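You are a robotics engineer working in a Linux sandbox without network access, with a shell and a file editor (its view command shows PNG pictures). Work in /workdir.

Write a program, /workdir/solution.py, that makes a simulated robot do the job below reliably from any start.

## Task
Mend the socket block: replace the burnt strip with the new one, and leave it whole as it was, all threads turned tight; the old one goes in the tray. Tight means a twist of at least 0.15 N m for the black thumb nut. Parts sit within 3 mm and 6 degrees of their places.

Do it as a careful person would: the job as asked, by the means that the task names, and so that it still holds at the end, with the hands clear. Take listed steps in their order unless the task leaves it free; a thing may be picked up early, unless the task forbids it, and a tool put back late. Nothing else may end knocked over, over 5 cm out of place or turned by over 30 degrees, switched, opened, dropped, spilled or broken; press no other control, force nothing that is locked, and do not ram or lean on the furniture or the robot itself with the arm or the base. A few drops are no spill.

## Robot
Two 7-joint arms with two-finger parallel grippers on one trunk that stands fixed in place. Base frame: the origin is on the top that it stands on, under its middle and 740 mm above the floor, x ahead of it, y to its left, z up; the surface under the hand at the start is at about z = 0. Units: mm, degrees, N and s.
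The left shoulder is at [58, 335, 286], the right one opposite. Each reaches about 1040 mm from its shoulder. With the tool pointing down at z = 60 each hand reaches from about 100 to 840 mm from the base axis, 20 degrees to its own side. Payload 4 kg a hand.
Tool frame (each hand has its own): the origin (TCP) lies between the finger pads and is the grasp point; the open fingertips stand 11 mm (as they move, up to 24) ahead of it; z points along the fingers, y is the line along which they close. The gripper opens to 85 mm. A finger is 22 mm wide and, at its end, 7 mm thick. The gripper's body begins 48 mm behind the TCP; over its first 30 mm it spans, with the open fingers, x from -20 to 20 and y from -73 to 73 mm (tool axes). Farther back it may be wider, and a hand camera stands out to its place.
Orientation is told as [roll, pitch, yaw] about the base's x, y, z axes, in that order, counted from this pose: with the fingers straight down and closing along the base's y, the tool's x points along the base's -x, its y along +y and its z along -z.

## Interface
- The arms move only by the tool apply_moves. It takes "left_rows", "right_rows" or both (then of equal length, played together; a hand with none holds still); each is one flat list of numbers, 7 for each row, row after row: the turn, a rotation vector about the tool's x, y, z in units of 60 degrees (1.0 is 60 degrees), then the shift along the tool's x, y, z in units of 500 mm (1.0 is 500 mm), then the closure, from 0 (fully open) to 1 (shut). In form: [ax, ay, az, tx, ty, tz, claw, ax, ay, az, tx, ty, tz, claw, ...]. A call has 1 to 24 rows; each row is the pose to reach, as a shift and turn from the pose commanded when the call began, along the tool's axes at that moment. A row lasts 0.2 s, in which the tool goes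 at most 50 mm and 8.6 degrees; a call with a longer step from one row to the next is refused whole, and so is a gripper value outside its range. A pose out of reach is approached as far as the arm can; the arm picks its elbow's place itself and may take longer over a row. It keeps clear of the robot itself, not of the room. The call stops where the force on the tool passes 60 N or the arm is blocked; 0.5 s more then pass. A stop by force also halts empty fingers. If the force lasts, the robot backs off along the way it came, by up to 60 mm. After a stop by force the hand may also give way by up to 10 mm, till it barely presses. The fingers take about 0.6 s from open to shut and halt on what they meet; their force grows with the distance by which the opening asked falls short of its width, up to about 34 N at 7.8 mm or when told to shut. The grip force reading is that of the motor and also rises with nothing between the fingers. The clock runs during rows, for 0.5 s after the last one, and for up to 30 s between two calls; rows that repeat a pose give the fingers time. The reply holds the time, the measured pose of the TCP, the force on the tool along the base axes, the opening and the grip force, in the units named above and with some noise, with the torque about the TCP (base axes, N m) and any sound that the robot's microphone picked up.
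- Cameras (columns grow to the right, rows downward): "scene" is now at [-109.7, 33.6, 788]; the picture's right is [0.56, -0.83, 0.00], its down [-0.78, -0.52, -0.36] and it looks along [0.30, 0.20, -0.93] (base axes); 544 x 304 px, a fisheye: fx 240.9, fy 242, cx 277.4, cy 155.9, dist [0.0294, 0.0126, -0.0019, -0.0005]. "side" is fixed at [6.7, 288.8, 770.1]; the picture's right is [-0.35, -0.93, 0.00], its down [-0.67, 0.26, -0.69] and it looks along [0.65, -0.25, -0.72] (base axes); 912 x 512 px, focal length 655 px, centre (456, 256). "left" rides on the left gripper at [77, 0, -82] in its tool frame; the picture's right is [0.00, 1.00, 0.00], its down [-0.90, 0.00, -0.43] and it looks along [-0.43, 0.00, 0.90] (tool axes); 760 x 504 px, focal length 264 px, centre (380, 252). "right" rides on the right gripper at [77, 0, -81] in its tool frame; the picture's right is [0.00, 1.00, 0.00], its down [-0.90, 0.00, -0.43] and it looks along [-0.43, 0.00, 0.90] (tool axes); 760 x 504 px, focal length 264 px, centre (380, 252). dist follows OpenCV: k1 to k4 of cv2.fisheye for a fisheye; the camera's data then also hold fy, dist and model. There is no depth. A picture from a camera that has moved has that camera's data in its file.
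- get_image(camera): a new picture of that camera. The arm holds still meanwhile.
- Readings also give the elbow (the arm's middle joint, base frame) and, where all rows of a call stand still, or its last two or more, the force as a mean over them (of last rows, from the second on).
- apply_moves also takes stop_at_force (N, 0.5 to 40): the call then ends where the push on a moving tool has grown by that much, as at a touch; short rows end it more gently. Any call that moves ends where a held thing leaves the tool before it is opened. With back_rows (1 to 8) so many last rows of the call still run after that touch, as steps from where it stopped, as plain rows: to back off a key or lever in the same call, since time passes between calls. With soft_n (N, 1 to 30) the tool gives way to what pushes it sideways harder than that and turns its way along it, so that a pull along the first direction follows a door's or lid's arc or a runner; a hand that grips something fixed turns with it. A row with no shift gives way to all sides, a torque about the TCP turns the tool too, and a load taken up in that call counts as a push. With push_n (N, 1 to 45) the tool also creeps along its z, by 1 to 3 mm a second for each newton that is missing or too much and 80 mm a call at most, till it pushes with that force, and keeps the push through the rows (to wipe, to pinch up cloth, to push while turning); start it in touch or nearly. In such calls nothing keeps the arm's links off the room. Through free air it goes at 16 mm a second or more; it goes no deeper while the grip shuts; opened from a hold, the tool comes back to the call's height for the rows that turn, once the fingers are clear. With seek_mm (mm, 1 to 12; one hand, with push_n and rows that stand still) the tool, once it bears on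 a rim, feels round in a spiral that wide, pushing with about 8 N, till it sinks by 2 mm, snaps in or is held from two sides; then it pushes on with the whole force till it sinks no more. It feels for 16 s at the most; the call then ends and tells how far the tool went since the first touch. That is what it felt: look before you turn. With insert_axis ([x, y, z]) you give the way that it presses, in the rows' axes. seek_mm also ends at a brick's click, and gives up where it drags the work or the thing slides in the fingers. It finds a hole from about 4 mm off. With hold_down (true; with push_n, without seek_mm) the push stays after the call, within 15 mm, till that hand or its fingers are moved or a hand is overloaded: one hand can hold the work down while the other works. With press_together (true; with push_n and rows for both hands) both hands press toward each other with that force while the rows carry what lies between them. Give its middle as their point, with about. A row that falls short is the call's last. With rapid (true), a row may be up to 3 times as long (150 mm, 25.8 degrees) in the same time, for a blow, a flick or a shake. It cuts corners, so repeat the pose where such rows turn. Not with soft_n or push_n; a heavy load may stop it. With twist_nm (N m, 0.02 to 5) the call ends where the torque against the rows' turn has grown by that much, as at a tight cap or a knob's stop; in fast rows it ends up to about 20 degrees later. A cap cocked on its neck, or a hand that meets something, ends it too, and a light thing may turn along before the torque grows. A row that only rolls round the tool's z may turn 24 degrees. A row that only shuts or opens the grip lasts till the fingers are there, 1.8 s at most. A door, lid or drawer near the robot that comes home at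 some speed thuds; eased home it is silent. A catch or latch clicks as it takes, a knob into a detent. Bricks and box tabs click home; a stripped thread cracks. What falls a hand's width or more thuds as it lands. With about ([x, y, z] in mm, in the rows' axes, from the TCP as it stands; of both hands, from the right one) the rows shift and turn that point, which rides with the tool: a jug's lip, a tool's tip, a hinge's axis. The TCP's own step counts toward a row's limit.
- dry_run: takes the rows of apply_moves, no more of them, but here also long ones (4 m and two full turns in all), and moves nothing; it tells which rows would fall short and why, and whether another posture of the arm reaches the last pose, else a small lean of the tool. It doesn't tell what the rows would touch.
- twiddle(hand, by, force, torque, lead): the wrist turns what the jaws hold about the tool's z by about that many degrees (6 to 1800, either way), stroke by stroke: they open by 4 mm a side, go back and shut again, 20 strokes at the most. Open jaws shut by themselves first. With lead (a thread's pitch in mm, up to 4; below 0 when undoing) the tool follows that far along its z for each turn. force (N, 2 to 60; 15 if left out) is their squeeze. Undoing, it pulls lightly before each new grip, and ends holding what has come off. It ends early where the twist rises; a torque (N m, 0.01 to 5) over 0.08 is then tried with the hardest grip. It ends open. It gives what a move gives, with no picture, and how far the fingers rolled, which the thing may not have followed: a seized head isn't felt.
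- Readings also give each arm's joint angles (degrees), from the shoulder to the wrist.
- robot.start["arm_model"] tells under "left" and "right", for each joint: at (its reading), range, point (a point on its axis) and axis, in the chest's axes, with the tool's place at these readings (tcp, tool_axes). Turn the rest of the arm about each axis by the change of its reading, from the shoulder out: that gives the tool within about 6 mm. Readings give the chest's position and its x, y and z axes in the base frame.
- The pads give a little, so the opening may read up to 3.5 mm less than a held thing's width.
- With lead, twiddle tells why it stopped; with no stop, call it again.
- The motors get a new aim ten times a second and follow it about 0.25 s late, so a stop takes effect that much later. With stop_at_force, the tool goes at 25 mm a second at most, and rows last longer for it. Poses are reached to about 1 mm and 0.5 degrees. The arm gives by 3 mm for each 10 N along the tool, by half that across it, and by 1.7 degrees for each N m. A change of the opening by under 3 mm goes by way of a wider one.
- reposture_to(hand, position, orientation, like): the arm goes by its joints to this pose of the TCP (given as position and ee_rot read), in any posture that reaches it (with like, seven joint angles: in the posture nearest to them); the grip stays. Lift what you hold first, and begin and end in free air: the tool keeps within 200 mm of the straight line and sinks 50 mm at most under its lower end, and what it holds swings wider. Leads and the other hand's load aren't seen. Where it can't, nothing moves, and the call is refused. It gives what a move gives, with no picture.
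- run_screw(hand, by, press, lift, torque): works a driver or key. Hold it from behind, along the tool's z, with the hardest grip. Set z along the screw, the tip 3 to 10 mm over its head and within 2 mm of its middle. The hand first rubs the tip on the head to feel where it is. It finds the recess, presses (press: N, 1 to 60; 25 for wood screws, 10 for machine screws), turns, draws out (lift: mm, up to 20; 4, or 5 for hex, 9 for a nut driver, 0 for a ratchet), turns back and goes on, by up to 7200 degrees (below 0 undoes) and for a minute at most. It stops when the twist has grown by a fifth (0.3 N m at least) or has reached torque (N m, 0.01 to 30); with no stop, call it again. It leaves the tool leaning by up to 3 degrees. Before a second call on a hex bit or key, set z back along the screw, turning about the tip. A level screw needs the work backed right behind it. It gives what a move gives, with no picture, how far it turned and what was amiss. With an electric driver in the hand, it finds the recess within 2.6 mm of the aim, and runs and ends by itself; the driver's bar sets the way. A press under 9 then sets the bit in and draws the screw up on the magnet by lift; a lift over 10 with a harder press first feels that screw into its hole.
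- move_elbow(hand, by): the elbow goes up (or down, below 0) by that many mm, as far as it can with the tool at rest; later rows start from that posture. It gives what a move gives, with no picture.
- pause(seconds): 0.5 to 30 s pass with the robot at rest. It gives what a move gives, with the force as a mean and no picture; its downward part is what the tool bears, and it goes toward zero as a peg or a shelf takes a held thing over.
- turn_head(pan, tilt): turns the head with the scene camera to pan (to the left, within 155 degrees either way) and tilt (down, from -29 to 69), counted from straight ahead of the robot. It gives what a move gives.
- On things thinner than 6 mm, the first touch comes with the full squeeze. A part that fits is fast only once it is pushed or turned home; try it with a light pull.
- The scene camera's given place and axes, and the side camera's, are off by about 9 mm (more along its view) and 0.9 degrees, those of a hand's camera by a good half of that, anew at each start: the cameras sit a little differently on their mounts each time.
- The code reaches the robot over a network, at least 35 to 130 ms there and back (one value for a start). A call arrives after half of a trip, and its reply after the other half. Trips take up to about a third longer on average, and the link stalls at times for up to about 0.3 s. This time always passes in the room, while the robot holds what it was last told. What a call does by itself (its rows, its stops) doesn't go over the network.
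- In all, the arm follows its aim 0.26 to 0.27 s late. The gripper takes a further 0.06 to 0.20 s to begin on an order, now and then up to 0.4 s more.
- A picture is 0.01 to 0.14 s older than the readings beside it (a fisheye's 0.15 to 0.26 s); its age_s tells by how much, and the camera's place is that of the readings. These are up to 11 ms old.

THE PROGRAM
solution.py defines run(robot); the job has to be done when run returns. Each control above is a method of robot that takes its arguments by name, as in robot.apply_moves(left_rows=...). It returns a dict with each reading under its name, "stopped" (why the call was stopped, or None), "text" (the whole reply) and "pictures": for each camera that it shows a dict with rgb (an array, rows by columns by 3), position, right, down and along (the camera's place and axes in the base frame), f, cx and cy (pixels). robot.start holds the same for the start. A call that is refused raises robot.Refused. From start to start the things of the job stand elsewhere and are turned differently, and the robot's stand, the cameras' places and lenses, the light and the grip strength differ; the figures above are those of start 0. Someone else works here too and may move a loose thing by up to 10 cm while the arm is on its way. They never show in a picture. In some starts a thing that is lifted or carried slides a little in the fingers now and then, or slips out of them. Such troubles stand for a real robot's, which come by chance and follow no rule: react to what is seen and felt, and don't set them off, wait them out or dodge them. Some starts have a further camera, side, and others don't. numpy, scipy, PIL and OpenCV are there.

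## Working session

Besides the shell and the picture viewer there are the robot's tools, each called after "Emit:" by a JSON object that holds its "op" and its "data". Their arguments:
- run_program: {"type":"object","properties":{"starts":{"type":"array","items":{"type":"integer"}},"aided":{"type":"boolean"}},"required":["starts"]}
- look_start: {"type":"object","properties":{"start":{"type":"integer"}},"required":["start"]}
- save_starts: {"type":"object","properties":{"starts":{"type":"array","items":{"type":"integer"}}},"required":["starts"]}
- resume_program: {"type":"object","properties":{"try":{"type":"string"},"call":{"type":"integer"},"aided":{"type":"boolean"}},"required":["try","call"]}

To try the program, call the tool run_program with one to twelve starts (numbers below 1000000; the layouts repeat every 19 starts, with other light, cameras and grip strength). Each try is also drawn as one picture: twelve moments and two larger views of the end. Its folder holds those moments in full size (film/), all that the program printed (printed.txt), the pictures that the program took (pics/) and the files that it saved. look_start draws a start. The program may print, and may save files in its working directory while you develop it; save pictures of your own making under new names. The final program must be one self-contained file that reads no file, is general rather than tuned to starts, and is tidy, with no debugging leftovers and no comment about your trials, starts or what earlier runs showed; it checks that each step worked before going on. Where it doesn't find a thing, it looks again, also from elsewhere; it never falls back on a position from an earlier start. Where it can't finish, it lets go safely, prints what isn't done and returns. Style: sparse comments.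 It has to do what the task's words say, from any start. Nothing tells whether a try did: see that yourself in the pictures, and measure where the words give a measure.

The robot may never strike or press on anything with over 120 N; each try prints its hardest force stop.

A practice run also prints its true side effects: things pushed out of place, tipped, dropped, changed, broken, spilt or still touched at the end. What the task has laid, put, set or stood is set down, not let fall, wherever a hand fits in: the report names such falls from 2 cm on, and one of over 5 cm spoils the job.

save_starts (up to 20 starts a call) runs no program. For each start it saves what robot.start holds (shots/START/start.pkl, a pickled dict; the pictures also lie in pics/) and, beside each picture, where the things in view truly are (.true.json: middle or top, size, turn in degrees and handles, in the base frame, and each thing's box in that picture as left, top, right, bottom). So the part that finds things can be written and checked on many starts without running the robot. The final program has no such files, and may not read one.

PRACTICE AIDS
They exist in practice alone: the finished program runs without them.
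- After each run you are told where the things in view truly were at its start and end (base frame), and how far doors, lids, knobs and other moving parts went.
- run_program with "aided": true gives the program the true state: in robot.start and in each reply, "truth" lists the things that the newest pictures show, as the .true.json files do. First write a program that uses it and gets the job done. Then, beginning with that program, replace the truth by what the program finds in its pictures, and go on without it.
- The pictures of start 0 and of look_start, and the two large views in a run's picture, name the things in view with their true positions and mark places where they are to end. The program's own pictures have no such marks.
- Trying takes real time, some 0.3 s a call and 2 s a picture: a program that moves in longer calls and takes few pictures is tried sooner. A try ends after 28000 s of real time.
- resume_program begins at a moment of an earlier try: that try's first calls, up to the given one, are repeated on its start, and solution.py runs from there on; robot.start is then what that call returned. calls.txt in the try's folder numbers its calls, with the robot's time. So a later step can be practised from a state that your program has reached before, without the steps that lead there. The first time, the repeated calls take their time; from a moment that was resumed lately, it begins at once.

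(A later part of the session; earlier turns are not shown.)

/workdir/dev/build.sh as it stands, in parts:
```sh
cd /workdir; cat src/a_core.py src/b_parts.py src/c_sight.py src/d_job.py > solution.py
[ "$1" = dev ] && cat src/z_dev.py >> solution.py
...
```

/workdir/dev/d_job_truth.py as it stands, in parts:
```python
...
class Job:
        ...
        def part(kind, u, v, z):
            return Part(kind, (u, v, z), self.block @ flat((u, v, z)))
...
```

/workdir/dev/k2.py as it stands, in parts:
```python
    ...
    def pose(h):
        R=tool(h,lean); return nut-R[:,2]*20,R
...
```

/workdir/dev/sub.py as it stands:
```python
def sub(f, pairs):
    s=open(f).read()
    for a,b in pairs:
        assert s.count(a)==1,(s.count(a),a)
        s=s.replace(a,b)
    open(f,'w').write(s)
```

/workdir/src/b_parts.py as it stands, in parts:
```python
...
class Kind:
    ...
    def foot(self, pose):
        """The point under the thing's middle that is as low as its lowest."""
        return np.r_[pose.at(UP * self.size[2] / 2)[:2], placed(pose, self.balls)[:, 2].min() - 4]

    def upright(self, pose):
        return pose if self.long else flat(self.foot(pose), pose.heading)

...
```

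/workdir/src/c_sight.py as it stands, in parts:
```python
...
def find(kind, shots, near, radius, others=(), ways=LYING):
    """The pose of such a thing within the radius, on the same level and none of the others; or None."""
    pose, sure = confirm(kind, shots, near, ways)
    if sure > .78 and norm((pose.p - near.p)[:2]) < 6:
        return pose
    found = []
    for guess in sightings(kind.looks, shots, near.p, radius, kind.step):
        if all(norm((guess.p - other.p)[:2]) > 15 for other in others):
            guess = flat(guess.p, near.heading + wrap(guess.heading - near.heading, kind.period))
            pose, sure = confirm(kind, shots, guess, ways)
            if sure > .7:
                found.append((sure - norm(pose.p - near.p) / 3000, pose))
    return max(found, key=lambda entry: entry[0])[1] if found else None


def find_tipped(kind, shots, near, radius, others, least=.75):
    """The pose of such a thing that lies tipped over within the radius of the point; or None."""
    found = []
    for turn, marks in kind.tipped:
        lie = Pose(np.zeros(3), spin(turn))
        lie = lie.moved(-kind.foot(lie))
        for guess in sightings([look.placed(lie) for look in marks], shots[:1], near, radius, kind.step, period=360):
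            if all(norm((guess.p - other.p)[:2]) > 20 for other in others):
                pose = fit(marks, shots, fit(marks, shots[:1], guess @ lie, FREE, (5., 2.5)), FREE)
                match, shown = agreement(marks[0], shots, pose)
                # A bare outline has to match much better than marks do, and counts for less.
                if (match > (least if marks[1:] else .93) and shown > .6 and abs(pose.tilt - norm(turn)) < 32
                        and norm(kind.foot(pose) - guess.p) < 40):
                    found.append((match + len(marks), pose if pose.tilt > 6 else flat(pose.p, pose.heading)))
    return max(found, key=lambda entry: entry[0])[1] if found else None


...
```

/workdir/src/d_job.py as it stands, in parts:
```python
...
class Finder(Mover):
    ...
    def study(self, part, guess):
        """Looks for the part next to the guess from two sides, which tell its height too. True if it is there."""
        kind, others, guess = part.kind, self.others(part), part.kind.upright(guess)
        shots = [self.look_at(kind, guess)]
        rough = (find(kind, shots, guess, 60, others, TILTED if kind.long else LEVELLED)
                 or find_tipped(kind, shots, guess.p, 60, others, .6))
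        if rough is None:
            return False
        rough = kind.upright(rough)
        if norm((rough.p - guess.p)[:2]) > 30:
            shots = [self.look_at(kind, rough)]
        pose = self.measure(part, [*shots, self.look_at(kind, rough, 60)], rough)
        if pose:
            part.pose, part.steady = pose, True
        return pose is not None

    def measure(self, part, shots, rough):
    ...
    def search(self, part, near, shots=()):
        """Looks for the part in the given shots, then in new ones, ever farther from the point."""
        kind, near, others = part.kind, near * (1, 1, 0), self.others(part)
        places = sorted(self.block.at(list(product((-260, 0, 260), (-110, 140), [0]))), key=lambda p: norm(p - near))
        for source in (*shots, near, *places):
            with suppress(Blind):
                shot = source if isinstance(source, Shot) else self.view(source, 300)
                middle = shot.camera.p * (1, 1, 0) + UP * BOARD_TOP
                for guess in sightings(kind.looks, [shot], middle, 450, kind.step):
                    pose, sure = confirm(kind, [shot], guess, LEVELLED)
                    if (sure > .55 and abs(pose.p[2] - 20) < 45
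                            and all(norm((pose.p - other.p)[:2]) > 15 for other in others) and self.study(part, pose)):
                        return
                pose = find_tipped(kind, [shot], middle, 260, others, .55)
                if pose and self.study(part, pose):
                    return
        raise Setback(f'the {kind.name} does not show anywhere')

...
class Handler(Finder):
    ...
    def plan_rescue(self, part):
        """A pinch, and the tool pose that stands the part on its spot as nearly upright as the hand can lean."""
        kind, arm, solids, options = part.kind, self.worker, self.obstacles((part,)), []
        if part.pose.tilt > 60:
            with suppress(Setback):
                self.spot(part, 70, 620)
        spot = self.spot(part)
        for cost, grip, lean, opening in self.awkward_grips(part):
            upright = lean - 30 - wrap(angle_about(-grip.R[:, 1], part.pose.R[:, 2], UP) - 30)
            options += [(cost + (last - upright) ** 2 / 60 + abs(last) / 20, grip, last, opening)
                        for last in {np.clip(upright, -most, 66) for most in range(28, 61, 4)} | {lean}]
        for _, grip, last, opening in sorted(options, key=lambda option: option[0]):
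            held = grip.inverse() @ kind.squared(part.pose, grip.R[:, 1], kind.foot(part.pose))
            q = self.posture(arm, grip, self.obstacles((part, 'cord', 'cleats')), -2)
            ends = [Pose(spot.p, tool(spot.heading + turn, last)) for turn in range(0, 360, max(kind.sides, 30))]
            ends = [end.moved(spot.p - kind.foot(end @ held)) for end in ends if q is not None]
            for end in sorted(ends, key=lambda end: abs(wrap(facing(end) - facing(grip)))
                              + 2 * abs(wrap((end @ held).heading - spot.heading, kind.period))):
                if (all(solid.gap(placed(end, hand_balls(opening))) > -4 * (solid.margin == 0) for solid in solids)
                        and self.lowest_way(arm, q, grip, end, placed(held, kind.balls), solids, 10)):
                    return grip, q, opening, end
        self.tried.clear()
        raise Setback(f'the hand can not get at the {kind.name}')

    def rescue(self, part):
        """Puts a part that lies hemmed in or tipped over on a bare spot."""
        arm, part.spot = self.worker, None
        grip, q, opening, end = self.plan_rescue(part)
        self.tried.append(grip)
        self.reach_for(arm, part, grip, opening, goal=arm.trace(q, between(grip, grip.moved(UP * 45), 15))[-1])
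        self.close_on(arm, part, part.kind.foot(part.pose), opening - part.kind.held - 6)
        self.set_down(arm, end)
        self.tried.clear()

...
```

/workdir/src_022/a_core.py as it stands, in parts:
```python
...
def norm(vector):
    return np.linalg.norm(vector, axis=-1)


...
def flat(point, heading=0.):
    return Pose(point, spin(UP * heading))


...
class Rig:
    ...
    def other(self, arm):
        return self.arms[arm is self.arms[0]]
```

```bash
cd /workdir && sed -n 500,1000p src/d_job.py
```

```text
            self.let_go(arm)
            raise Setback('a part does not come free')
        for corner in (arm.corrected(way[0]), *way[1:]):
            arm.go(corner, 25 if abs(corner.p[2] - arm.aim.p[2]) < 2 else 10)
            self.still_held(arm)

    def comes_free(self, arm):
        """Lifts the grip a little, or more while the block is held down; if that stays a pull, it goes back."""
        start = arm.aim
        for _ in range(1 if self.holding is None else 3):
            arm.shift(UP * 5, 2, rest=3)
            if arm.force[2] > -1.8:
                return True
        arm.go(start, 2)
        return False

    def still_held(self, arm):
        if not self.load.kind.fills(arm.width, 16):
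            raise Setback(f'the {self.load.kind.name} slipped out of the fingers')

    def check_hold(self, arm):
        """Looks whether the part has slid in the fingers, and takes note of it."""
        kind, shots, pose = self.load.kind, [self.eyes.shoot(arm)], arm.pose @ self.held
        fits = [fit(kind.marks, shots, pose.moved(-UP * down), TILTED if kind.long else SUNK) for down in (0, 7)]
        sure, seen = max(((agreement(kind.marks[0], shots, seen)[0], seen) for seen in fits), key=lambda pair: pair[0])
        slide = pose.inverse() @ seen
        if sure < .6 or norm(slide.p) > 12 or slide.tilt > 10:
            raise Setback(f'the {kind.name} does not sit well in the fingers')
        if norm(slide.p[::2]) > (3.5 if kind is NEW else 2) or slide.tilt > (2.5 if kind is NEW else 1.5):
            self.held = self.held @ Pose(slide.p * (1, 0, 1), spin(rotvec(slide.R) * ACROSS))

    def let_go(self, arm):
        part, self.load = self.load, None
        part.pose = arm.pose @ self.held
        arm.grip(22. if part.kind is NEW and self.on_block(part) else max(part.kind.opening, arm.width + 10))
        self.back_off(arm)

    def touch_down(self, arm, end, beyond, force):
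        """Lowers the tool till it touches, slowly at the last; gives its height above the end pose."""
        if arm.pose.p[2] < end.p[2] + 14 or not arm.go(arm.corrected(end.moved(UP * 10)), 5, stop_at_force=force):
            arm.go(arm.corrected(end.moved(-UP * beyond)), 2, stop_at_force=force)
        self.still_held(arm)
        return arm.pose.p[2] - end.p[2]

    def set_down(self, arm, end):
        part = self.load
        self.carry(arm, end)
        if not -8 < self.touch_down(arm, end, 10, 3) < 12:
            self.solids[f'doubt {len(self.solids)}'], part.spot = part.solid(end @ self.held), None
            raise Setback(f'the {part.kind.name} did not come down on a bare place')
        self.let_go(arm)

    def park(self, part):
        self.set_down(self.worker, self.tool_for(part.kind, self.held, self.spot(part)))
        part.pose = flat((*part.pose.p[:2], part.spot.p[2]), part.pose.heading)
        part.steady = True

    def put_in(self, end, mouth, force):
        """Brings the held part over its place, which it meets at the height of the mouth, and feels it in."""
        arm, kind, target, snaps = self.worker, self.load.kind, end @ self.held, self.rig.snaps
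        self.carry(arm, end)
        if kind is not NUT:
            self.check_hold(arm)
        end = target @ self.held.inverse()
        above = end.moved(UP * (mouth + 2.5))
        if arm.pose.p[2] > above.p[2] + 4:
            arm.settle(Pose((*end.p[:2], arm.pose.p[2]), end.R), .8)
            if arm.go(arm.corrected(above), 4, stop_at_force=force) and arm.pose.p[2] > above.p[2] + 4:
                raise Setback(f'the {kind.name} met something above its place')
        arm.settle(above, .5, 4)
        arm.go(arm.corrected(end.moved(-UP * 5)), 2, stop_at_force=force)
        feels = [dict(force=3, circle=circle) for circle in (1.5, 2.5, 2.5, 3.5)] if kind.long else \
            [dict(force=force), dict(force=10, seek_mm=3), dict(force=10, seek_mm=5)]
        height, slack = arm.pose.p[2], 1.
        while height > end.p[2] + slack and not (kind is OUTLET and self.rig.snaps > snaps):
            self.still_held(arm)
            if not feels:
                raise Setback(f'the {kind.name} does not go into its place')
            height, slack = arm.press(**feels.pop(0)), 2.
        self.still_held(arm)

    def hold_pose(self, u, heading, lean):
        z, width = (STUD_TOP - 11, 6) if u in STUDS else (OUTLET_TOP, 0)
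        point = self.block.at((u + (0 if u in STUDS else -2), 0, z))
        return pinch(point, self.block.heading + heading, lean, 0, width, 180)

    def plan_hold(self, u, outlet):
        """The helper's pose and posture on the block that leave the worker the most room."""
        worker, helper = self.worker, self.helper
        grip = pinch(outlet.pose.p, self.block.heading, 0, OUTLET.clear, OUTLET.held)
        there = self.tool_for(OUTLET, grip.inverse() @ outlet.pose, self.spot(outlet))
        postures = [worker.solve(pose) for pose in (grip, grip.moved(UP * 45), there.moved(UP * 45), there)]
        balls = np.vstack([worker.balls(q, OUTLET.opening) for q in postures if q is not None])
        solids = [self.solids['table'], self.solids['leaflet'], self.tray.solid()]
        options = []
        for heading, lean, swivel in product((-20, -10, 0, 10, 20), (30, 38), (-30, -15, 0, 15, 30)):
            pose = self.hold_pose(u, heading, lean)
            q = helper.solve(pose, swivel)
            if q is not None and helper.solve(pose.moved(UP * 30), swivel) is not None:
                own = helper.balls(q, 20)
                room = min(apart(own[:25], balls), 60) + min(apart(own, balls), 30)
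                if min(solid.gap(own) for solid in solids) > 10 and self.wall.gap(own) > 0:
                    options.append((room - .05 * abs(swivel) - .05 * abs(heading), heading, lean, swivel))
        if not options:
            raise Stuck('the other hand can not hold the block down')
        _, heading, lean, swivel = max(options)
        return self.hold_pose(u, heading, lean), swivel

    def hold_block(self, u, outlet):
        """The helper holds the block down, on an outlet or by a stud."""
        arm = self.helper
        pose, swivel = self.plan_hold(u, outlet)
        arm.grip(20. if u in STUDS else 0.)
        above = pose.moved(UP * 30)
        self.travel(arm, above, arm.solve(above, swivel))
        arm.settle(pose.moved(UP * 14), 1.)
        self.holding = u
        if u in STUDS:
            arm.go(arm.corrected(pose), 4, stop_at_force=5)
            arm.grip(0.)
            if not 2 < arm.width < 10:
                raise Setback('the other hand missed the stud')
        elif not arm.go(arm.corrected(pose.moved(-UP * 5)), 3, stop_at_force=3):
            raise Setback('the other hand did not find the block')
        arm.push([arm.aim] * 4, 12, hold_down=True)
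        arm.aim = arm.pose

    def release_block(self):
        if self.holding is not None:
            if self.holding in STUDS:
                self.helper.grip(20.)
            self.holding = None
            self.helper.shift(UP * 30 - self.helper.aim.R[:, 2] * 10, 15)

    def recover(self):
        """Frees both hands: what is held goes to its spot if it can, else straight down."""
        part, arm = self.load, self.carrier
        if part and arm is self.worker:
            with suppress(Setback):
                self.still_held(arm)
                self.park(part)
        if self.load:
            with suppress(Setback):
                self.still_held(arm)
                arm.shift(-UP * 100, 3, stop_at_force=3)
            self.let_go(arm)
            part.pose = flat((*part.pose.p[:2], min(part.pose.p[2], BOARD_TOP + 30 * self.on_block(part))),
                             part.pose.heading)
        self.release_block()
        for arm in self.rig.arms:
            if arm.pose.p[2] < 100:
                arm.grip(min(85, max(arm.opening, arm.width + 10)))
                self.back_off(arm)
        if self.block:
            self.rest(self.helper)


# ---------------------------------------------------------------- the job

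class Job(Handler):
    def far_grips(self, strip):
        """Leaning pinches of the strip, the plainest first; a skew one swings it round as the fingers shut."""
        solids, things = self.obstacles((self.new,)), self.obstacles(('table', 'board', self.new))
        options = []
        for arm, along, way, skew, lean in product(self.rig.arms, range(-84, 85, 12), (0, 180), range(-50, 51, 10),
                                                   (0, 20, 35, 45, 53, 60, 66)):
            point, heading = strip.at(AHEAD * along), strip.heading + way + skew
            astray = abs(wrap(heading - arm.azimuth(point)))
            if astray < 70 and abs(along) + 18 / np.cos(np.radians(skew)) + abs(skew) / 8 < 104:
                stretch = max(0, norm(arm.wrist(pinch(point, heading, lean, 3, NEW.held))) - 700)
                cost = abs(skew) + .7 * lean + .2 * abs(along) + .3 * astray + .7 * stretch + 35 * (arm is self.helper)
                options.append((cost, arm, point, heading, lean, skew))
        for _, arm, point, heading, lean, skew in sorted(options, key=lambda option: option[0]):
            opening = min(80, 34 + 40 * np.tan(np.radians(abs(skew))))
            for clear in (3, 7):
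                grip = pinch(point, heading, lean, clear, NEW.held)
                if arm.reaches(grip) and all(solid.gap(placed(grip, hand_balls(width))) > 0
                                             for width in (opening, NEW.held) for solid in solids):
                    swept = np.vstack([placed(strip.turned(angle, point), NEW.balls + (0, 0, 0, -2))
                                       for angle in np.linspace(0, skew, 6)[1:]])
                    if all(solid.gap(swept) > 0 for solid in things if skew):
                        yield arm, grip, point, opening, strip.turned(skew, point)
                    break

    def stages(self):
        """Places on the board for the strip; those from which it can be fitted cost least."""
        solids, home = self.obstacles(('table', 'board', self.new)), self.block @ self.new.home
        away = norm(self.new.pose.p - self.worker.shoulder)
        stages = []
        for u, v, heading in product(range(-120, 321, 40), range(-170, 61, 20), range(-90, 90, 15)):
            pose = self.block @ flat((u, v, BOARD_TOP), heading)
            balls = placed(pose, NEW.balls)
            if board_inset(self.block, balls[:, :3]).min() < 10 or min(solid.gap(balls) for solid in solids) < 18:
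                continue
            distance = norm(pose.p - self.worker.shoulder)
            if self.choose_grip(self.new, pose, home, (0,), 12):
                stages.append((.3 * abs(heading), pose))
            elif self.choose_grip(self.new, pose, home, slack=12):
                stages.append((50 + .3 * abs(heading), pose))
            elif distance < away - 60:
                stages.append((distance, pose))
        return stages

    def plan_fetch(self):
        solids, things = self.obstacles((self.new,)), self.obstacles(('table', 'board', self.new))
        stages, plans = self.stages(), []
        for count, (arm, grip, point, opening, strip) in enumerate(self.far_grips(self.new.pose)):
            if count > 80 or len(plans) > 5:
                break
            away = UP * 35 - grip.R[:, 2] * 20
            start = self.posture(arm, grip.moved(away), solids, 4)
            descent = start is not None and arm.trace(start, between(grip.moved(away), grip, 10))
            if not self.untried(grip) or not descent or self.gap(arm, descent[-1], solids) < 0:
                continue
            held = grip.inverse() @ strip
            load, ends = placed(held, NEW.balls), []
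            for cost, stage in stages:
                end = self.tool_for(NEW, held, stage, facing(grip))
                turn = abs(wrap(stage.heading - strip.heading, 180))
                ends.append((cost + .3 * norm(end.p - grip.p) + .5 * turn, end))
            ends = ((cost, end) for cost, end in sorted(ends, key=lambda entry: entry[0]) if arm.reaches(end)
                    and all(solid.gap(placed(end, hand_balls(30))) > 4 for solid in things))
            for _, (cost, end) in zip(range(12), ends):
                if self.lowest_way(arm, descent[-1], grip, end, load, solids, 8):
                    plans.append((cost, arm, grip, point, opening, away, start, end))
                    break
            if plans and plans[-1][0] < 400:
                break
        return min(plans, key=lambda plan: plan[0])[1:] if plans else None

    def fetch_strip(self):
        """Brings the new strip to where the worker can take it upright."""
        for _ in range(5):
            if self.choose_grip(self.new, self.new.pose, self.block @ self.new.home):
                return
            self.rest(self.worker)
            plan = self.plan_fetch()
            if plan is None:
                self.tried.clear()
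                raise Setback('neither hand can get at the new strip')
            arm, grip, point, opening, away, start, end = plan
            self.tried.append(grip)
            self.reach_for(arm, self.new, grip, opening, away, start)
            self.close_on(arm, self.new, point)
            self.set_down(arm, end)
            self.rest(self.helper)
            self.locate(self.new)
        raise Setback('the new strip is still out of reach')

    def lay_out(self):
        self.locate(self.new)
        self.fetch_strip()
        for part in (*self.outlets, *self.nuts, self.cover):
            self.spot(part)

    def plan_strokes(self, nut):
        """The lean, middle heading and half sweep of the longest strokes that the arm can give the nut."""
        arm, point = self.worker, self.block.at(nut.home.p) + UP * 25
        middle, best = arm.azimuth(point), None
        for lean in (0, 20, 28):
            q = arm.solve(pinch(point, middle, lean, NUT.clear, NUT.held))
            for half in (150, 120, 90, 70, 60, 55, 50, 45, 40, 30) if q is not None else ():
                ways = [self.stroke(point, lean, middle, middle + side * half, 0, 8) for side in (-1, 1)]
                if all(self.passes(arm, arm.trace(q, way), [self.solids['leaflet']], margin=15) for way in ways):
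                    best = (lean, middle, half) if best is None or half > best[2] + 15 else best
                    break
        if best is None:
            raise Stuck('a thumb nut is out of reach')
        return best

    @staticmethod
    def stroke(point, lean, start, end, rise=0., step=None):
        n = max(1, int(np.ceil(abs(end - start) / (step or (8 if lean else 22)))))
        return [pinch(point + UP * rise * k / n, start + (end - start) * k / n, lean, NUT.clear, NUT.held)
                for k in range(1, n + 1)]

    def heading_near(self, middle):
        return middle + wrap(facing(self.worker.aim) - middle)

    def turn_to(self, point, lean, middle, heading, rise=0., step=None, **options):
        """Turns the hand round the nut's axis."""
        arm, now = self.worker, self.heading_near(middle)
        start = pinch(point, now, lean, NUT.clear, NUT.held)
        if norm(start.p - arm.aim.p) > .01 or norm(rotvec(start.R.T @ arm.aim.R)) > .01:
            arm.go(start, 10)
        return arm.play(self.stroke(point, lean, now, heading, rise, step), **options)

    def regrip(self, point, lean, middle, heading):
        if abs(self.heading_near(middle) - heading) > 2:
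            self.worker.grip(NUT.opening)
            self.turn_to(point, lean, middle, heading)
        self.worker.grip(0.)
        if not NUT.fills(self.worker.width):
            raise Setback('the fingers lost the thumb nut')

    def unscrew(self, nut):
        arm, point = self.worker, self.block.at(nut.home.p)
        lean, middle, half = self.plan_strokes(nut)
        start, end, lead = middle - half, middle + half, PITCH * half / 180
        risen = np.clip(nut.pose.p[2] - point[2] - 1, 0, THREAD)
        arm.opening, nut.steady = NUT.opening, False
        self.travel(arm, pinch(point + UP * 30, middle, lean, NUT.clear, NUT.held))
        self.turn_to(point + UP * 30, lean, middle, start)
        arm.settle(pinch(point + UP * (risen + 18), start, lean, NUT.clear, NUT.held), .8)
        self.descend(arm, nut, pinch(point + UP * risen, start, lean, NUT.clear, NUT.held))
        while risen < 2 * THREAD:
            here = point + UP * min(risen, THREAD)
            nut.pose = flat(here)
            self.regrip(here, lean, middle, start)
            self.turn_to(here, lean, middle, end, lead if lean and risen < THREAD else 0)
            risen += lead
            if risen > THREAD + .1:
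                self.note_hold(arm, nut, here)
                if self.comes_free(arm):
                    self.turn_to(point + UP * (THREAD + 8), lean, middle, middle)
                    return
                self.load = None
        raise Setback('a thumb nut does not come off')

    def tighten(self, point, lean, middle, half):
        """Turns the nut on in small steps from a fresh grip; gives the highest twist over three steps running."""
        arm, twists, best = self.worker, [], 0.
        self.regrip(point, lean, middle, middle + half)
        for pose in self.stroke(point, lean, middle + half, middle - half, step=4):
            arm.go(pose)
            twists.append(arm.torque[2] + np.cross(arm.pose.p - point, arm.force)[2] / 1000)
            best = max(best, sum(twists[-3:]) / 3)
            if best > FIRM:
                break
        return best

    def screw_on(self, nut, lean, middle, half):
        arm, point, left, twists = self.worker, self.block.at(nut.home.p), THREAD, []
        self.load, nut.pose = None, flat(point + UP * THREAD)
        while left > -THREAD:
            start = self.heading_near(middle)
            lead = PITCH * (start - middle + half) / 360
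            met = self.turn_to(point + UP * max(left, 0), lean, middle, middle - half,
                               -lead if lean and left > 0 else 0, 5 if left - lead < .7 else None, twist_nm=.12)
            left -= PITCH * (start - self.heading_near(middle)) / 360
            here = point + UP * max(left, 0)
            if met:
                twists.append(self.tighten(here, lean, middle, min(half, 45)))
                left -= PITCH / 6
            # A weak grip slips off the lobes before the nut is firm; then it has to be tight twice over.
            if max(twists, default=0) > FIRM or sum(twist > TIGHT for twist in twists) > 1:
                arm.grip(NUT.opening)
                self.back_off(arm)
                return
            self.regrip(here, lean, middle, middle + half)
        raise Setback('a thumb nut does not draw tight')

    def on_stud(self, nut):
        off = nut.pose.p - self.block.at(nut.home.p)
        return norm(off[:2]) < 8 and -5 < off[2] < THREAD + 3

    def remove(self, part):
        """Takes a thumb nut or the cover off the block and puts it aside."""
        self.check_block()
        self.locate(part)
        if not self.parked(part):
            self.unscrew(part) if part.kind is NUT and self.on_stud(part) else self.take(part, self.spot(part))
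            self.park(part)

    def remove_outlet(self, outlet):
        arm, last = self.worker, outlet is self.outlets[-1]
        u = STUDS[-1] if last else OUTLETS[-1]
        if self.holding is None:
            self.check_block()
            self.locate(outlet)
            if self.parked(outlet):
                return
        if self.at_home(outlet) and self.holding != u:
            self.release_block()
            self.travel(arm, pinch(self.spot(outlet).p + UP * 60, self.block.heading, 0, 0, 40))
            self.hold_block(u, outlet)
        self.take(outlet, self.spot(outlet))
        self.park(outlet)
        if last:
            self.release_block()
            self.rest(self.helper)
            self.rig.snaps = 0

    def in_tray(self):
        ends = self.tray.pose.local(self.burnt.pose.at(box(*BURNT.size)))
        return np.all(np.abs(ends) < np.array(TRAY.size) / (2, 2, 1) + (0, 0, 3))

    def discard_strip(self):
        self.locate(self.tray)
        self.check_block()
        self.locate(self.burnt)
        if not self.in_tray():
            target = self.tray.pose @ Pose(UP * TRAY_FLOOR)
            self.take(self.burnt, target)
            self.set_down(self.worker, self.tool_for(BURNT, self.held, target))
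            self.locate(self.burnt)
            self.locate(self.tray)
        if not self.in_tray():
            raise Setback('the burnt strip is not in the tray')

    def found_home(self, part):
        self.locate(part)
        if self.on_block(part) and not self.at_home(part):
            with suppress(Setback):
                self.check_block()
            part.steady = False
            self.locate(part)
        return self.at_home(part)

    def fit(self, part, mouth, force):
        if self.on_block(part) and self.found_home(part):
            return
        if self.on_block(part):
            self.take(part, self.spot(part))
            self.park(part)
        self.check_block()
        self.locate(part)
        if part is self.new:
            self.fetch_strip()
        target = self.block @ part.home
        self.take(part, target)
        self.put_in(self.tool_for(part.kind, self.held, target), mouth, force)
        self.let_go(self.worker)
        if not self.found_home(part):
            raise Setback(f'the {part.kind.name} is not in its place')

    def fit_nut(self, nut):
        self.check_block()
        lean, middle, half = self.plan_strokes(nut)
        self.locate(nut)
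        target = (self.block @ nut.home).moved(UP * THREAD)
        if self.on_stud(nut):
            self.unscrew(nut)
        else:
            self.take(nut, target, (lean,))
        self.put_in(self.tool_for(NUT, self.held, target, middle), 6, 6)
        self.screw_on(nut, lean, middle, half)
        nut.pose = self.block @ nut.home
        if not self.found_home(nut):
            raise Setback('a thumb nut is tight before it is down')

    def press_outlets(self):
        """Presses the outlets down, unless all have been heard to snap home and stay there."""
        arm = self.worker
        if self.rig.snaps < len(self.outlets):
            self.check_block()
            arm.grip(0.)
            for outlet in self.outlets:
                top = pinch(outlet.pose.at(UP * OUTLET.size[2]), self.block.heading, 0, 0, 0)
                self.travel(arm, top.moved(UP * 12))
                if not arm.go(arm.corrected(top.moved(-UP * 8)), 2, stop_at_force=3):
                    raise Setback('the fingers did not find an outlet')
                arm.press(12)
                arm.shift(UP * 20)
            self.rig.snaps = len(self.outlets)

    def steps(self):
        ends = list(zip(('far', 'near'), self.nuts))
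        places = list(zip(('far', 'middle', 'near'), self.outlets))
        return [('find the block', self.find_block),
                ('find the tray and the new strip', self.look_round),
                ('bring the new strip within reach', self.lay_out),
                *[(f'take off the {end} thumb nut', self.remove, nut) for end, nut in ends],
                ('take off the cover', self.remove, self.cover),
                *[(f'pull off the {place} outlet', self.remove_outlet, outlet) for place, outlet in places],
                ('put the burnt strip in the tray', self.discard_strip),
                ('fit the new strip', self.fit, self.new, 5, 5),
                *[(f'snap on the {place} outlet', self.fit, outlet, 6, 8) for place, outlet in places],
                ('put on the cover', self.fit, self.cover, 16, 5),
                ('see that the outlets are home', self.press_outlets),
                *[(f'screw the {end} thumb nut tight', self.fit_nut, nut) for end, nut in reversed(ends)],
                ('see that the outlets stayed home', self.press_outlets),
                ('take the hand away', lambda: self.rest(self.worker))]

    def attempt(self, step, *arguments, tries=9):
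        for _ in range(tries):
            try:
                return step(*arguments)
            except MISHAPS as mishap:
                print(f'Setback: {mishap}.')
                with suppress(*MISHAPS):
                    self.recover()
        raise Stuck('a step failed every time')


def run(robot):
    job = Job(robot)
    steps = job.steps()
    try:
        while steps:
            job.attempt(*steps[0][1:])
            steps.pop(0)
        print('The socket block is mended and the burnt strip is in the tray.')
    except Stuck as reason:
        with suppress(Stuck, *MISHAPS):
            job.recover()
            if job.block:
                job.rest(job.worker)
        print(f'Stopped, as {reason}. Not done: {"; ".join(step[0] for step in steps)}.')
```

```bash
cd /workdir && cat src/z_dev.py; cat dev/x_slip0.py; cat dev/x_slip.py; cat dev/mk.sh; cat dev/allfake.sh; cat dev/fake.py
```

```text
# DEV instrumentation
import pickle, sys, time, traceback
np.set_printoptions(precision=1, suppress=True, linewidth=220)
DEV = dict(t=0, log=[], trace=open('trace.txt', 'w'), truth=[], job=None)
NAMES = {'thumb nut': 'thumb nut', 'cover': 'block cover', 'outlet': 'white outlet', 'new strip': 'new strip', 'burnt strip': 'burnt strip', 'tray': 'tray'}
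def note(*a):
    line = ' '.join(['%.0f' % DEV['t']] + [('%.2f' % v if isinstance(v, float) else str(v)) for v in a])
    DEV['trace'].write('## ' + line + '\n'); DEV['trace'].flush()
_print = print
def print(*a):
    note(*a); _print('%.0f' % DEV['t'], *a, flush=True)
def stack():
    names, fr = [], sys._getframe(2)
    while fr:
        if fr.f_code.co_name not in ('wrapped', 'play', 'go', 'attempt', 'run', 'shift', 'shoot', '<module>', 'ask', 'picture', 'push') and fr.f_globals is globals(): names.append(fr.f_code.co_name)
        fr = fr.f_back
    return names
def true_of(kind, pose):
    c = [t for t in DEV['truth'] if NAMES.get(kind.name, '?') in t['name'] and 'centre' in t]
    if not c: return ''
    mid = pose.at(UP * kind.size[2] / 2); t = min(c, key=lambda t: norm(mid - t['centre']))
    return 'err %s yaw %.1f truetilt %s' % ((mid - t['centre']) @ flat((0, 0, 0), DEV['job'].block.heading).R, wrap(pose.heading - t['yaw'], kind.period), t.get('tilt'))
def hook(cls, name, after):
    inner = getattr(cls, name)
    def wrapped(self, *a, **k):
        r = inner(self, *a, **k); after(self, r, *a, **k); return r
    setattr(cls, name, wrapped)
class Spy:
    def __init__(self, robot): self._r, self.n = robot, 0
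    def __getattr__(self, name):
        f = getattr(self._r, name)
        if name in ('start', 'Refused'): return f
        def wrapped(**k):
            r = f(**k); self.n += 1; job = DEV['job']; names = stack()
            if 'truth' in r and name == 'get_image': DEV['truth'] = r['truth']
            if name == 'get_image':
                DEV['log'].append(dict(tag=' '.join(names), cam=k['camera'], truth=[t for t in r.get('truth', []) if 'centre' in t], n=self.n,
                                       arms={a.side: (a.pose.p, a.pose.R, a.q, a.width) for a in job.rig.arms}, mounts={a.side: (m.p, m.R) for a, m in job.eyes.mounts.items()},
                                       held=job.load and (job.load.kind.name, job.held.p, job.held.R), block=job.block and (job.block.p, job.block.heading)))
                pickle.dump(DEV['log'], open('log.pkl', 'wb'))
                DEV['trace'].write('%d picture %d %s\n' % (self.n, len(DEV['log']) - 1, names[:4])); return r
            if name == 'pause': DEV['t'] = r['t']; return r
            DEV['t'] = r['t']; DEV['last'] = r; side = k.get('hand') or ('right' if 'right_rows' in k else 'left' if 'left_rows' in k else job.worker.side)
            DEV['trace'].write('%d %.1f %s %s %s p%s w%.1f g%.0f f%s tq%s %s %s\n' % (self.n, r['t'], side[0], '<'.join(names[1:4]), {a: b for a, b in k.items() if 'rows' not in a and a not in ('hand', 'position', 'orientation', 'like', 'insert_axis')} or '', r[side + '_position'], r[side + '_gripper_width'], r[side + '_finger_force'], r.get(side + '_mean force', r[side + '_wrist_force']), r[side + '_wrist_torque'], r['stopped'] or '', r.get('heard') or ''))
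            if job.load and 'truth' in r:
                DEV['truth'] = r['truth']; T = Pose(r[job.carrier.side + '_position'], Rotation.from_euler('xyz', r[job.carrier.side + '_ee_rot'], degrees=True).as_matrix() @ LEVEL)
                DEV['trace'].write('   held %s %s\n' % (job.load.kind.name, true_of(job.load.kind, T @ job.held)))
            DEV['trace'].flush()
            if r.get('heard'): note('  heard', r['heard'], names[1:4])
            if 'seek_mm' in k: note('  seek', r['stopped'], r[side + '_position'], [l for l in r['text'].split('\n') if 'touch' in l or 'seek' in l])
            return r
        return wrapped
_init = Job.__init__
def init(self, robot): DEV['job'] = self; _init(self, robot if isinstance(robot, Spy) else Spy(robot))
Job.__init__ = init
_attempt = Job.attempt
def attempt(self, step, *a, **k):
    P = lambda p: p and (p.p.tolist(), p.R.tolist())
    DEV.setdefault('states', []).append(dict(n=self.rig.robot.n, block=P(self.block), leaflet=P(self.eyes.leaflet), worker=self.worker.side, snaps=self.rig.snaps, holding=self.holding,
        mounts={a.side: P(m) for a, m in self.eyes.mounts.items()}, parts=[(P(p.pose), P(p.spot), p.steady) for p in self.parts],
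        start={k: v for k, v in self.rig.robot.start.items() if k in ('arm_model', 'chest position', 'chest axes')}))
    pickle.dump(DEV['states'], open('states.pkl', 'wb'))
    note('====', getattr(step, '__name__', ''), a[0].kind.name if a else '', 'cpu %.0f' % time.process_time()); return _attempt(self, step, *a, **k)
Job.attempt = attempt
def loc(job, p): return job.block.local(p.p), round(wrap(p.heading - job.block.heading), 1), 'tilt %.1f' % p.tilt
hook(Finder, 'locate', lambda s, r, part: note('  located', part.kind.name, *loc(s, part.pose), true_of(part.kind, part.pose)))
hook(Finder, 'study', lambda s, r, part, guess: note('  study', part.kind.name, r, *loc(s, part.pose if r else guess), true_of(part.kind, part.pose) if r else ''))
hook(Finder, 'move_block', lambda s, r, b: note('  block', b.p, b.heading))
hook(Eyes, 'calibrate', lambda s, r, arm, *a: note('  mount', s.mounts[arm].p, rotvec(s.mounts[arm].R)))
hook(Finder, 'look_round', lambda s, r: note('  leaflet', s.eyes.leaflet and loc(s, s.eyes.leaflet)))
hook(Job, 'lay_out', lambda s, r: note('  spots', *[s.block.local(p.spot.p).round() for p in s.parts if p.spot]))
hook(Job, 'plan_fetch', lambda s, r: r and note('  fetch', r[0].side, r[1].p, facing(r[1]), 'lean', np.degrees(np.arccos(-r[1].R[2, 2])), r[3], 'to', r[-1].p))
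hook(Job, 'tighten', lambda s, r, *a: note('  twist', float(r), 'heading %.0f' % facing(s.worker.pose), s.worker.width))
hook(Handler, 'touch_down', lambda s, r, *a: note('  touch', float(r)))
_lower = Handler.put_in
def lower(s, end, *a):
    try: return _lower(s, end, *a)
    finally: note('  seat', (s.worker.pose.p - end.p) @ s.block.R)
Handler.put_in = lower
hook(Arm, 'press', lambda s, r, *a, **k: note('  press', a, k, float(r), s.pose.p))
_confirm = confirm
def confirm(kind, shots, guess, ways=LYING):
    r = _confirm(kind, shots, guess, ways)
    DEV['trace'].write('   confirm %s %s ways%s moved %s sure %.2f\n' % (kind.name, stack()[:3], ways, r[0].p - guess.p, r[1])); return r
_check = Handler.check_hold
def check(s, arm):
    before = s.held
    try: return _check(s, arm)
    finally: note('  hold', s.load.kind.name, true_of(s.load.kind, arm.pose @ before), 'changed', s.held.p - before.p, rotvec(before.R.T @ s.held.R))
Handler.check_hold = check
_play = Arm.play
def play(s, way, **o):
    a0, p0 = s.aim.p, s.pose.p
    r = _play(s, way, **o)
    if not r and 'push_n' not in o: DEV['trace'].write('   aim %s %s\n' % (s.side, ' '.join('%.2f' % v for v in (*a0, *p0, *s.aim.p, *s.pose.p, len(way)))))
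    return r
Arm.play = play
_way = Handler.lowest_way
def lowest(s, arm, q, start, end, load, *a):
    r = _way(s, arm, q, start, end, load, *a)
    if r and s.load and s.load.kind.long is None: note('  way', s.load.kind.name, *['(%d,%d,%d)' % (*s.block.local((p @ s.held).p)[:2].round(), round(placed(p, load)[:, 2].min() - 4)) for p in r])
    return r
Handler.lowest_way = lowest
hook(Handler, 'plan_rescue', lambda s, r, part: note('  rescue', 'tilt %.0f' % part.pose.tilt, 'grip', s.block.local(r[0].p), 'head %.0f lean %.0f open %.0f' % (facing(r[0]) - s.block.heading, angle_about(r[0].R[:, 1], -UP, r[0].R[:, 2]), r[2]), 'end', s.block.local(r[3].p), 'head %.0f lean %.0f' % (facing(r[3]) - s.block.heading, angle_about(r[3].R[:, 1], -UP, r[3].R[:, 2])), 'left %.0f' % (r[3] @ r[0].inverse() @ part.pose).tilt, 'cpu %.0f' % time.process_time()))

def slip(job, part, how):
    """Drops or flips the part, then lets the job's own steps bring it back to its spot."""
    try:
        job.check_block(); job.locate(part)
        if how[0] == 'flip':
            lie = Pose(np.zeros(3), spin(how[1])); true = part.pose
            part.pose = true @ lie.moved(-part.kind.foot(lie)) ; part.spot = None
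            grip, q, opening, end = job.plan_rescue(part); fake, part.pose = part.pose, true
            job.reach_for(job.worker, part, grip, opening); part.pose = fake; job.close_on(job.worker, part, part.kind.foot(fake), 20); job.set_down(job.worker, end)
        else: drop(job, part, part.home.p[0], *how)
    except Setback as e:
        print('cannot drop', e); job.recover(); return True
    job.recover(); job.view(part.pose.p, 240, job.block.heading)
    print('DROPPED', part.kind.name, part.home.p[0], how, tell(job, truth_near(job, part)), 'pic', len(DEV['log']) - 1)
    def back(part):
        job.locate(part)
        print('      seen tilt %.0f' % part.pose.tilt, true_of(part.kind, part.pose))
        if not job.parked(part):
            job.take(part, job.spot(part)); job.park(part)
    try: job.attempt(back, part, tries=6)
    except Stuck: print('   STUCK'); return False
    print('   back'); return True
def series(job, parts, drops):
    for k, how in drops:
        if parts[k] and not slip(job, parts[k], how): parts[k] = None

def slip(job, part, how):
    """Drops or flips the part, then lets the job's own steps bring it back to its spot."""
    try:
        job.check_block(); job.locate(part)
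        if how[0] == 'flip':
            lie = Pose(np.zeros(3), spin(how[1])); true = part.pose
            part.pose = true @ lie.moved(-part.kind.foot(lie)) ; part.spot = None
            grip, q, opening, end = job.plan_rescue(part); fake, part.pose = part.pose, true
            job.reach_for(job.worker, part, grip, opening); part.pose = fake; job.close_on(job.worker, part, part.kind.foot(fake), 20); job.set_down(job.worker, end)
        else: drop(job, part, part.home.p[0], *how)
    except Setback as e:
        print('cannot drop', e); job.recover(); return True
    job.recover(); job.view(part.pose.p, 240, job.block.heading)
    print('DROPPED', part.kind.name, part.home.p[0], how, tell(job, truth_near(job, part)), 'pic', len(DEV['log']) - 1)
    def back(part):
        job.locate(part)
        print('      seen tilt %.0f' % part.pose.tilt, true_of(part.kind, part.pose))
        if not job.parked(part):
            job.take(part, job.spot(part)); job.park(part)
    try: job.attempt(back, part, tries=6)
    except Stuck: print('   STUCK'); return False
    print('   back'); return True
def series(job, parts, drops):
    for k, how in drops:
        if parts[k] and not slip(job, parts[k], how): parts[k] = None
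def run(robot):
    job = restored(robot)
    series(job, list(job.outlets), [(0, (12, 45)), (2, (59, 45)), (1, ('flip', AHEAD * 180)), (0, (30, 45)), (2, (75, 45)), (1, (40, 45)), (0, ('flip', ACROSS * 106)), (2, (25, 45)), (1, (-15, 45))])
# mk.sh RUN STATE_INDEX script.py
cd /workdir; python3 -c "
import pickle;S=pickle.load(open('runs/$1/states.pkl','rb'))[$2];open('/tmp/x.py','w').write('STATE = '+repr(S)+'\n'+open('dev/x_state.py').read()+open('$3').read());print('call',S['n'])"; bash dev/build.sh dev /tmp/x.py
cd /workdir
(python3 dev/fake.py 0 1 2 3 4 5 6 7 8 9 > /tmp/f1.txt 2>&1 & python3 dev/fake.py 10 11 12 13 14 15 16 17 18 > /tmp/f2.txt 2>&1; wait); cat /tmp/f1.txt /tmp/f2.txt | sed -E 's/np.float64//g; s/([0-9]\.[0-9])[0-9]+/\1/g; s/  */ /g' | cut -c1-150 | uniq | grep -v "^ fetch" | paste -sd" " | sed "s/ \([0-9]* -----\)/\n\1/g" | sed "s/The socket block is mended and the burnt strip is in the tray./ok/"
"""Kinematic stand-in for the robot: checks the planning on all layouts without the simulator."""
import sys,pickle,json,glob,time,types,os
import numpy as np
os.chdir('/tmp')
src=''.join(open(f'/workdir/src/{f}.py').read() for f in ('a_core','b_parts','c_sight','d_job','z_dev'))
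G={}; exec(compile(src,'sol','exec'),G); globals().update({k:v for k,v in G.items() if not k.startswith('__') and k!='print'})
def truth(s):
    seen={}
    for f in glob.glob(f'/workdir/shots/{s}/pics/*.true.json'):
        for t in json.load(open(f))['things']:
            if 'centre' in t: seen[(t['name'],tuple(t['centre']))]=t
    T=list(seen.values())
    if not any('block leaflet' in t['name'] for t in T): T.append(dict(name='socket block leaflet',centre=[700,-285,133],size=[420,193,265],yaw=180,foot_top_z=[0,265]))
    return T
def tpose(t,hint,z=None):
    return flat([*t['centre'][:2],t['foot_top_z'][0] if z is None else z],hint+wrap(t['yaw']-hint,180))
class Fake:
    class Refused(Exception): pass
    def __init__(s,n):
        s.start=pickle.load(open(f'/workdir/shots/{n}/start.pkl','rb')); s.T=truth(n)
        s.C={k:Chain(s.start,k) for k in ('left','right')}; s.q={k:np.array(s.start[k+'_joint angles']) for k in s.C}
        s.w={k:85. for k in s.C}; s.t=0; s.swings=0; s.cmd={}; s.pics=0; s.calls=0; s.tq=0
    def named(s,name): return [t for t in s.T if name in t['name']][0]
    def reply(s,stopped=None):
        r=dict(stopped=stopped,t=s.t,text=''); s.calls+=1
        for k,C in s.C.items():
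            P=C.forward(s.q[k])[0]
            r.update({k+'_position':P.p,k+'_ee_rot':Rotation.from_matrix(P.R@LEVEL).as_euler('xyz',degrees=True),k+'_joint angles':s.q[k],k+'_gripper_width':s.w[k],k+'_finger_force':0,k+'_wrist_force':[0,0,0],k+'_wrist_torque':[0,0,.4*(s.w[k]<30)]})
        return r
    def pause(s,seconds): s.t+=seconds; return s.reply()
    def apply_moves(s,left_rows=None,right_rows=None,**kw):
        k='left' if left_rows else 'right'; rows=np.array(left_rows or right_rows).reshape(-1,7); C=s.C[k]; P=C.forward(s.q[k])[0]
        way=[P@Pose(r[3:6]*500,spin(r[:3]*60)) for r in rows]; stopped=None
        fr=sys._getframe(1); names=[]; loc={}
        while fr: names.append(fr.f_code.co_name); loc={**fr.f_locals,**loc}; fr=fr.f_back
        if 'stop_at_force' in kw:
            up=None
            if 'hold_block' in names and loc['u'] not in STUDS: up=5
            elif 'press_outlets' in names: up=8
            elif 'touch_down' in names or 'put_in' in names:
                fr=sys._getframe(1)
                while fr.f_code.co_name not in ('touch_down','put_in'): fr=fr.f_back
                d=fr.f_locals['end'].p[2]-way[-1].p[2]; up=d if d>0 else None
            if up: way=[way[-1].moved(UP*up)]; stopped='touch'
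        if 'twist_nm' in kw and loc['left']<.3: way=way[:1]; stopped='twist'
        prev=P
        for p in way:
            if not stopped:
                rv=rotvec(prev.R.T@p.R); assert norm(p.p-prev.p)<50.5 and (norm(rv)<8.7 or (norm(rv[:2])<1 and norm(rv)<24)),(names[:6],rv,p.p-prev.p)
            qs=C.trace(s.q[k],between(prev,p,20,8))
            if qs is None: print('   !! cannot follow',names[2:7],s.q[k]); break
            s.t+=max(.2,np.abs(qs[-1]-s.q[k]).max()/55); s.q[k]=qs[-1]; prev=p
        s.t+=.65
        w=85*(1-rows[-1,6])
        if w<1 and s.cmd.get(k,85)>1: w=loc['part'].kind.held if 'close_on' in names else 25 if 'regrip' in names else 6 if loc.get('u') in STUDS else 0
        elif w<1: w=s.w[k]
        s.w[k]=w; s.cmd[k]=85*(1-rows[-1,6])
        return s.reply(stopped)
    def reposture_to(s,hand,position,orientation,like):
        s.t+=2+np.abs(s.q[hand]-like).max()/40; s.q[hand]=np.array(like); s.swings+=1; return s.reply()
class FakeShot(Shot):
    def __init__(s): s.given=s.camera=Pose([0,0,0])
    def hide(s,*a): pass
def stub(f):
    t=f.named('block cover'); B=tpose(t,bearing(t['centre']),0)
    def shoot(e,arm): f.pics+=1; return FakeShot()
    Eyes.shoot=shoot; Eyes.calibrate=lambda e,arm,shots,block:B
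    def bare(points): l=B.local(points); return (l[...,1]<330)&(l[...,1]>-240)
    G.update(rough_blocks=lambda shots:[B],find=lambda kind,shots,near,*a,**k:near,confirm=lambda kind,shots,guess,ways=0:(guess,1.),
             find_leaflet=lambda *a:tpose(f.named('block leaflet'),B.heading,0),bare_wood=lambda *a:bare,
             sightings=lambda looks,*a:[tpose(f.named('tray' if looks is TRAY.looks else 'new strip'),B.heading)])
    Handler.check_hold=lambda s,arm:s.eyes.shoot(arm)
if __name__=='__main__':
    verbose='-v' in sys.argv; note0=G['note']
    G['print']=print; G['note']=lambda *a: print(*a) if verbose or a[0].strip() in ('fetch',) else None
    for n in [int(a) for a in sys.argv[1:] if a!='-v']:
        f=Fake(n); stub(f); t=time.time(); print(n,'-----')
        run(f)
        print('sim %.0f s, swings %d, pics %d, calls %d, cpu %.0f'%(f.t,f.swings,f.pics,f.calls,time.time()-t))
```

```bash
cd /workdir && cat dev/sub.py; cat dev/x_state.py; cp -r src src_023; python3 - <<'E'
import sys; sys.path.insert(0,'dev')
from sub import sub
sub('src/b_parts.py',[("""    def upright(self, pose):""","""    def among(self, pose, others):
        return any(norm((self.foot(pose) - self.foot(other))[:2]) < .6 * self.size[1] for other in others)

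    def upright(self, pose):""")])
sub('src/c_sight.py',[("""        if all(norm((guess.p - other.p)[:2]) > 15 for other in others):
            guess = flat(""","""        if not kind.among(guess, others):
            guess = flat("""),
("""            if all(norm((guess.p - other.p)[:2]) > 20 for other in others):
""","""            if not kind.among(guess, others):
"""),
("""                        and norm(kind.foot(pose) - guess.p) < 40):""","""                        and norm(kind.foot(pose) - guess.p) < 40 and not kind.among(pose, others)):""")])
sub('src/d_job.py',[("""        if pose:
            part.pose, part.steady = pose, True
        return pose is not None
""","""        if pose is None or kind.among(pose, others):
            return False
        part.pose, part.steady = pose, True
        return True
"""),
("""                    if (sure > .55 and abs(pose.p[2] - 20) < 45
                            and all(norm((pose.p - other.p)[:2]) > 15 for other in others) and self.study(part, pose)):
""","""                    if sure > .55 and abs(pose.p[2] - 20) < 45 and not kind.among(pose, others) and self.study(part, pose):
"""),
("""        if part.pose.tilt > 60:
            with suppress(Setback):
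                self.spot(part, 70, 620)
        spot = self.spot(part)
""","""        spot = self.spot(part)
"""),
("""        arm, part.spot = self.worker, None
        grip, q, opening, end""","""        arm, usual, part.spot = self.worker, part.spot, None
        for spare, farthest in ((70, 620), (24, 715))[part.pose.tilt < 60:]:
            with suppress(Setback):
                self.spot(part, spare, farthest)
        part.spot = part.spot or usual
        grip, q, opening, end""")])
E
```

```text
def sub(f, pairs):
    s=open(f).read()
    for a,b in pairs:
        assert s.count(a)==1,(s.count(a),a)
        s=s.replace(a,b)
    open(f,'w').write(s)

class Resumed:
    def __init__(s, r):
        s.r = r; s.Refused = r.Refused
        s.start = {**r.pause(seconds=.5), **STATE['start'], 'pictures': {c: r.get_image(camera=c)['pictures'][c] for c in ('left', 'right')}}
    def __getattr__(s, n): return getattr(s.r, n)
def restored(robot):
    P = lambda p: p and Pose(p[0], np.array(p[1]))
    job = Job(Resumed(robot)); job.block = B = P(STATE['block'])
    job.worker, job.helper = sorted(job.rig.arms, key=lambda a: a.side != STATE['worker']); job.share_work(); job.move_block(B)
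    job.eyes.leaflet = L = P(STATE['leaflet']); job.solids['leaflet'] = Solid(L.at(LEAFLET.corners), 8)
    job.eyes.mounts = {a: P(STATE['mounts'][a.side]) for a in job.rig.arms}; job.rig.snaps = STATE['snaps']
    for part, (pose, spot, steady) in zip(job.parts, STATE['parts']): part.pose, part.spot, part.steady = P(pose), P(spot), steady
    def bare(points): l = B.local(points); return (l[..., 1] < 330) & (l[..., 1] > -240) & ~((np.abs(l[..., 0] + 135) < 80) & (np.abs(l[..., 1] - 35) < 48)) & ~((np.abs(l[..., 0]) < 162) & (np.abs(l[..., 1]) < 40))
    job.bare = bare
    return job
def truth_near(job, part):
    c = [t for t in DEV['truth'] if NAMES[part.kind.name] in t['name'] and 'centre' in t]
    return min(c, key=lambda t: norm(part.pose.p - t['centre']), default=None)
def tell(job, t): return t and 'at %s yaw %.0f tilt %d' % (job.block.local(t['centre']).round(), wrap(t['yaw'] - job.block.heading), t['tilt'])
def drop(job, part, u, v, z, turn=0):
    """Takes the part and lets it fall from that place (bottom height z)."""
    arm = job.worker; target = job.block @ flat((u, v, z), turn)
    job.take(part, target); end = job.tool_for(part.kind, job.held, target)
    top = max(end.p[2], arm.pose.p[2] + 66 - part.pose.p[2])
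    arm.go(arm.corrected(Pose((*arm.pose.p[:2], top), arm.pose.R)), 15); arm.go(Pose((*end.p[:2], top), end.R), 25); arm.go(arm.corrected(end), 5, stop_at_force=3)
    arm.opening = part.kind.held + 8; arm.play([arm.aim] * 3)
```

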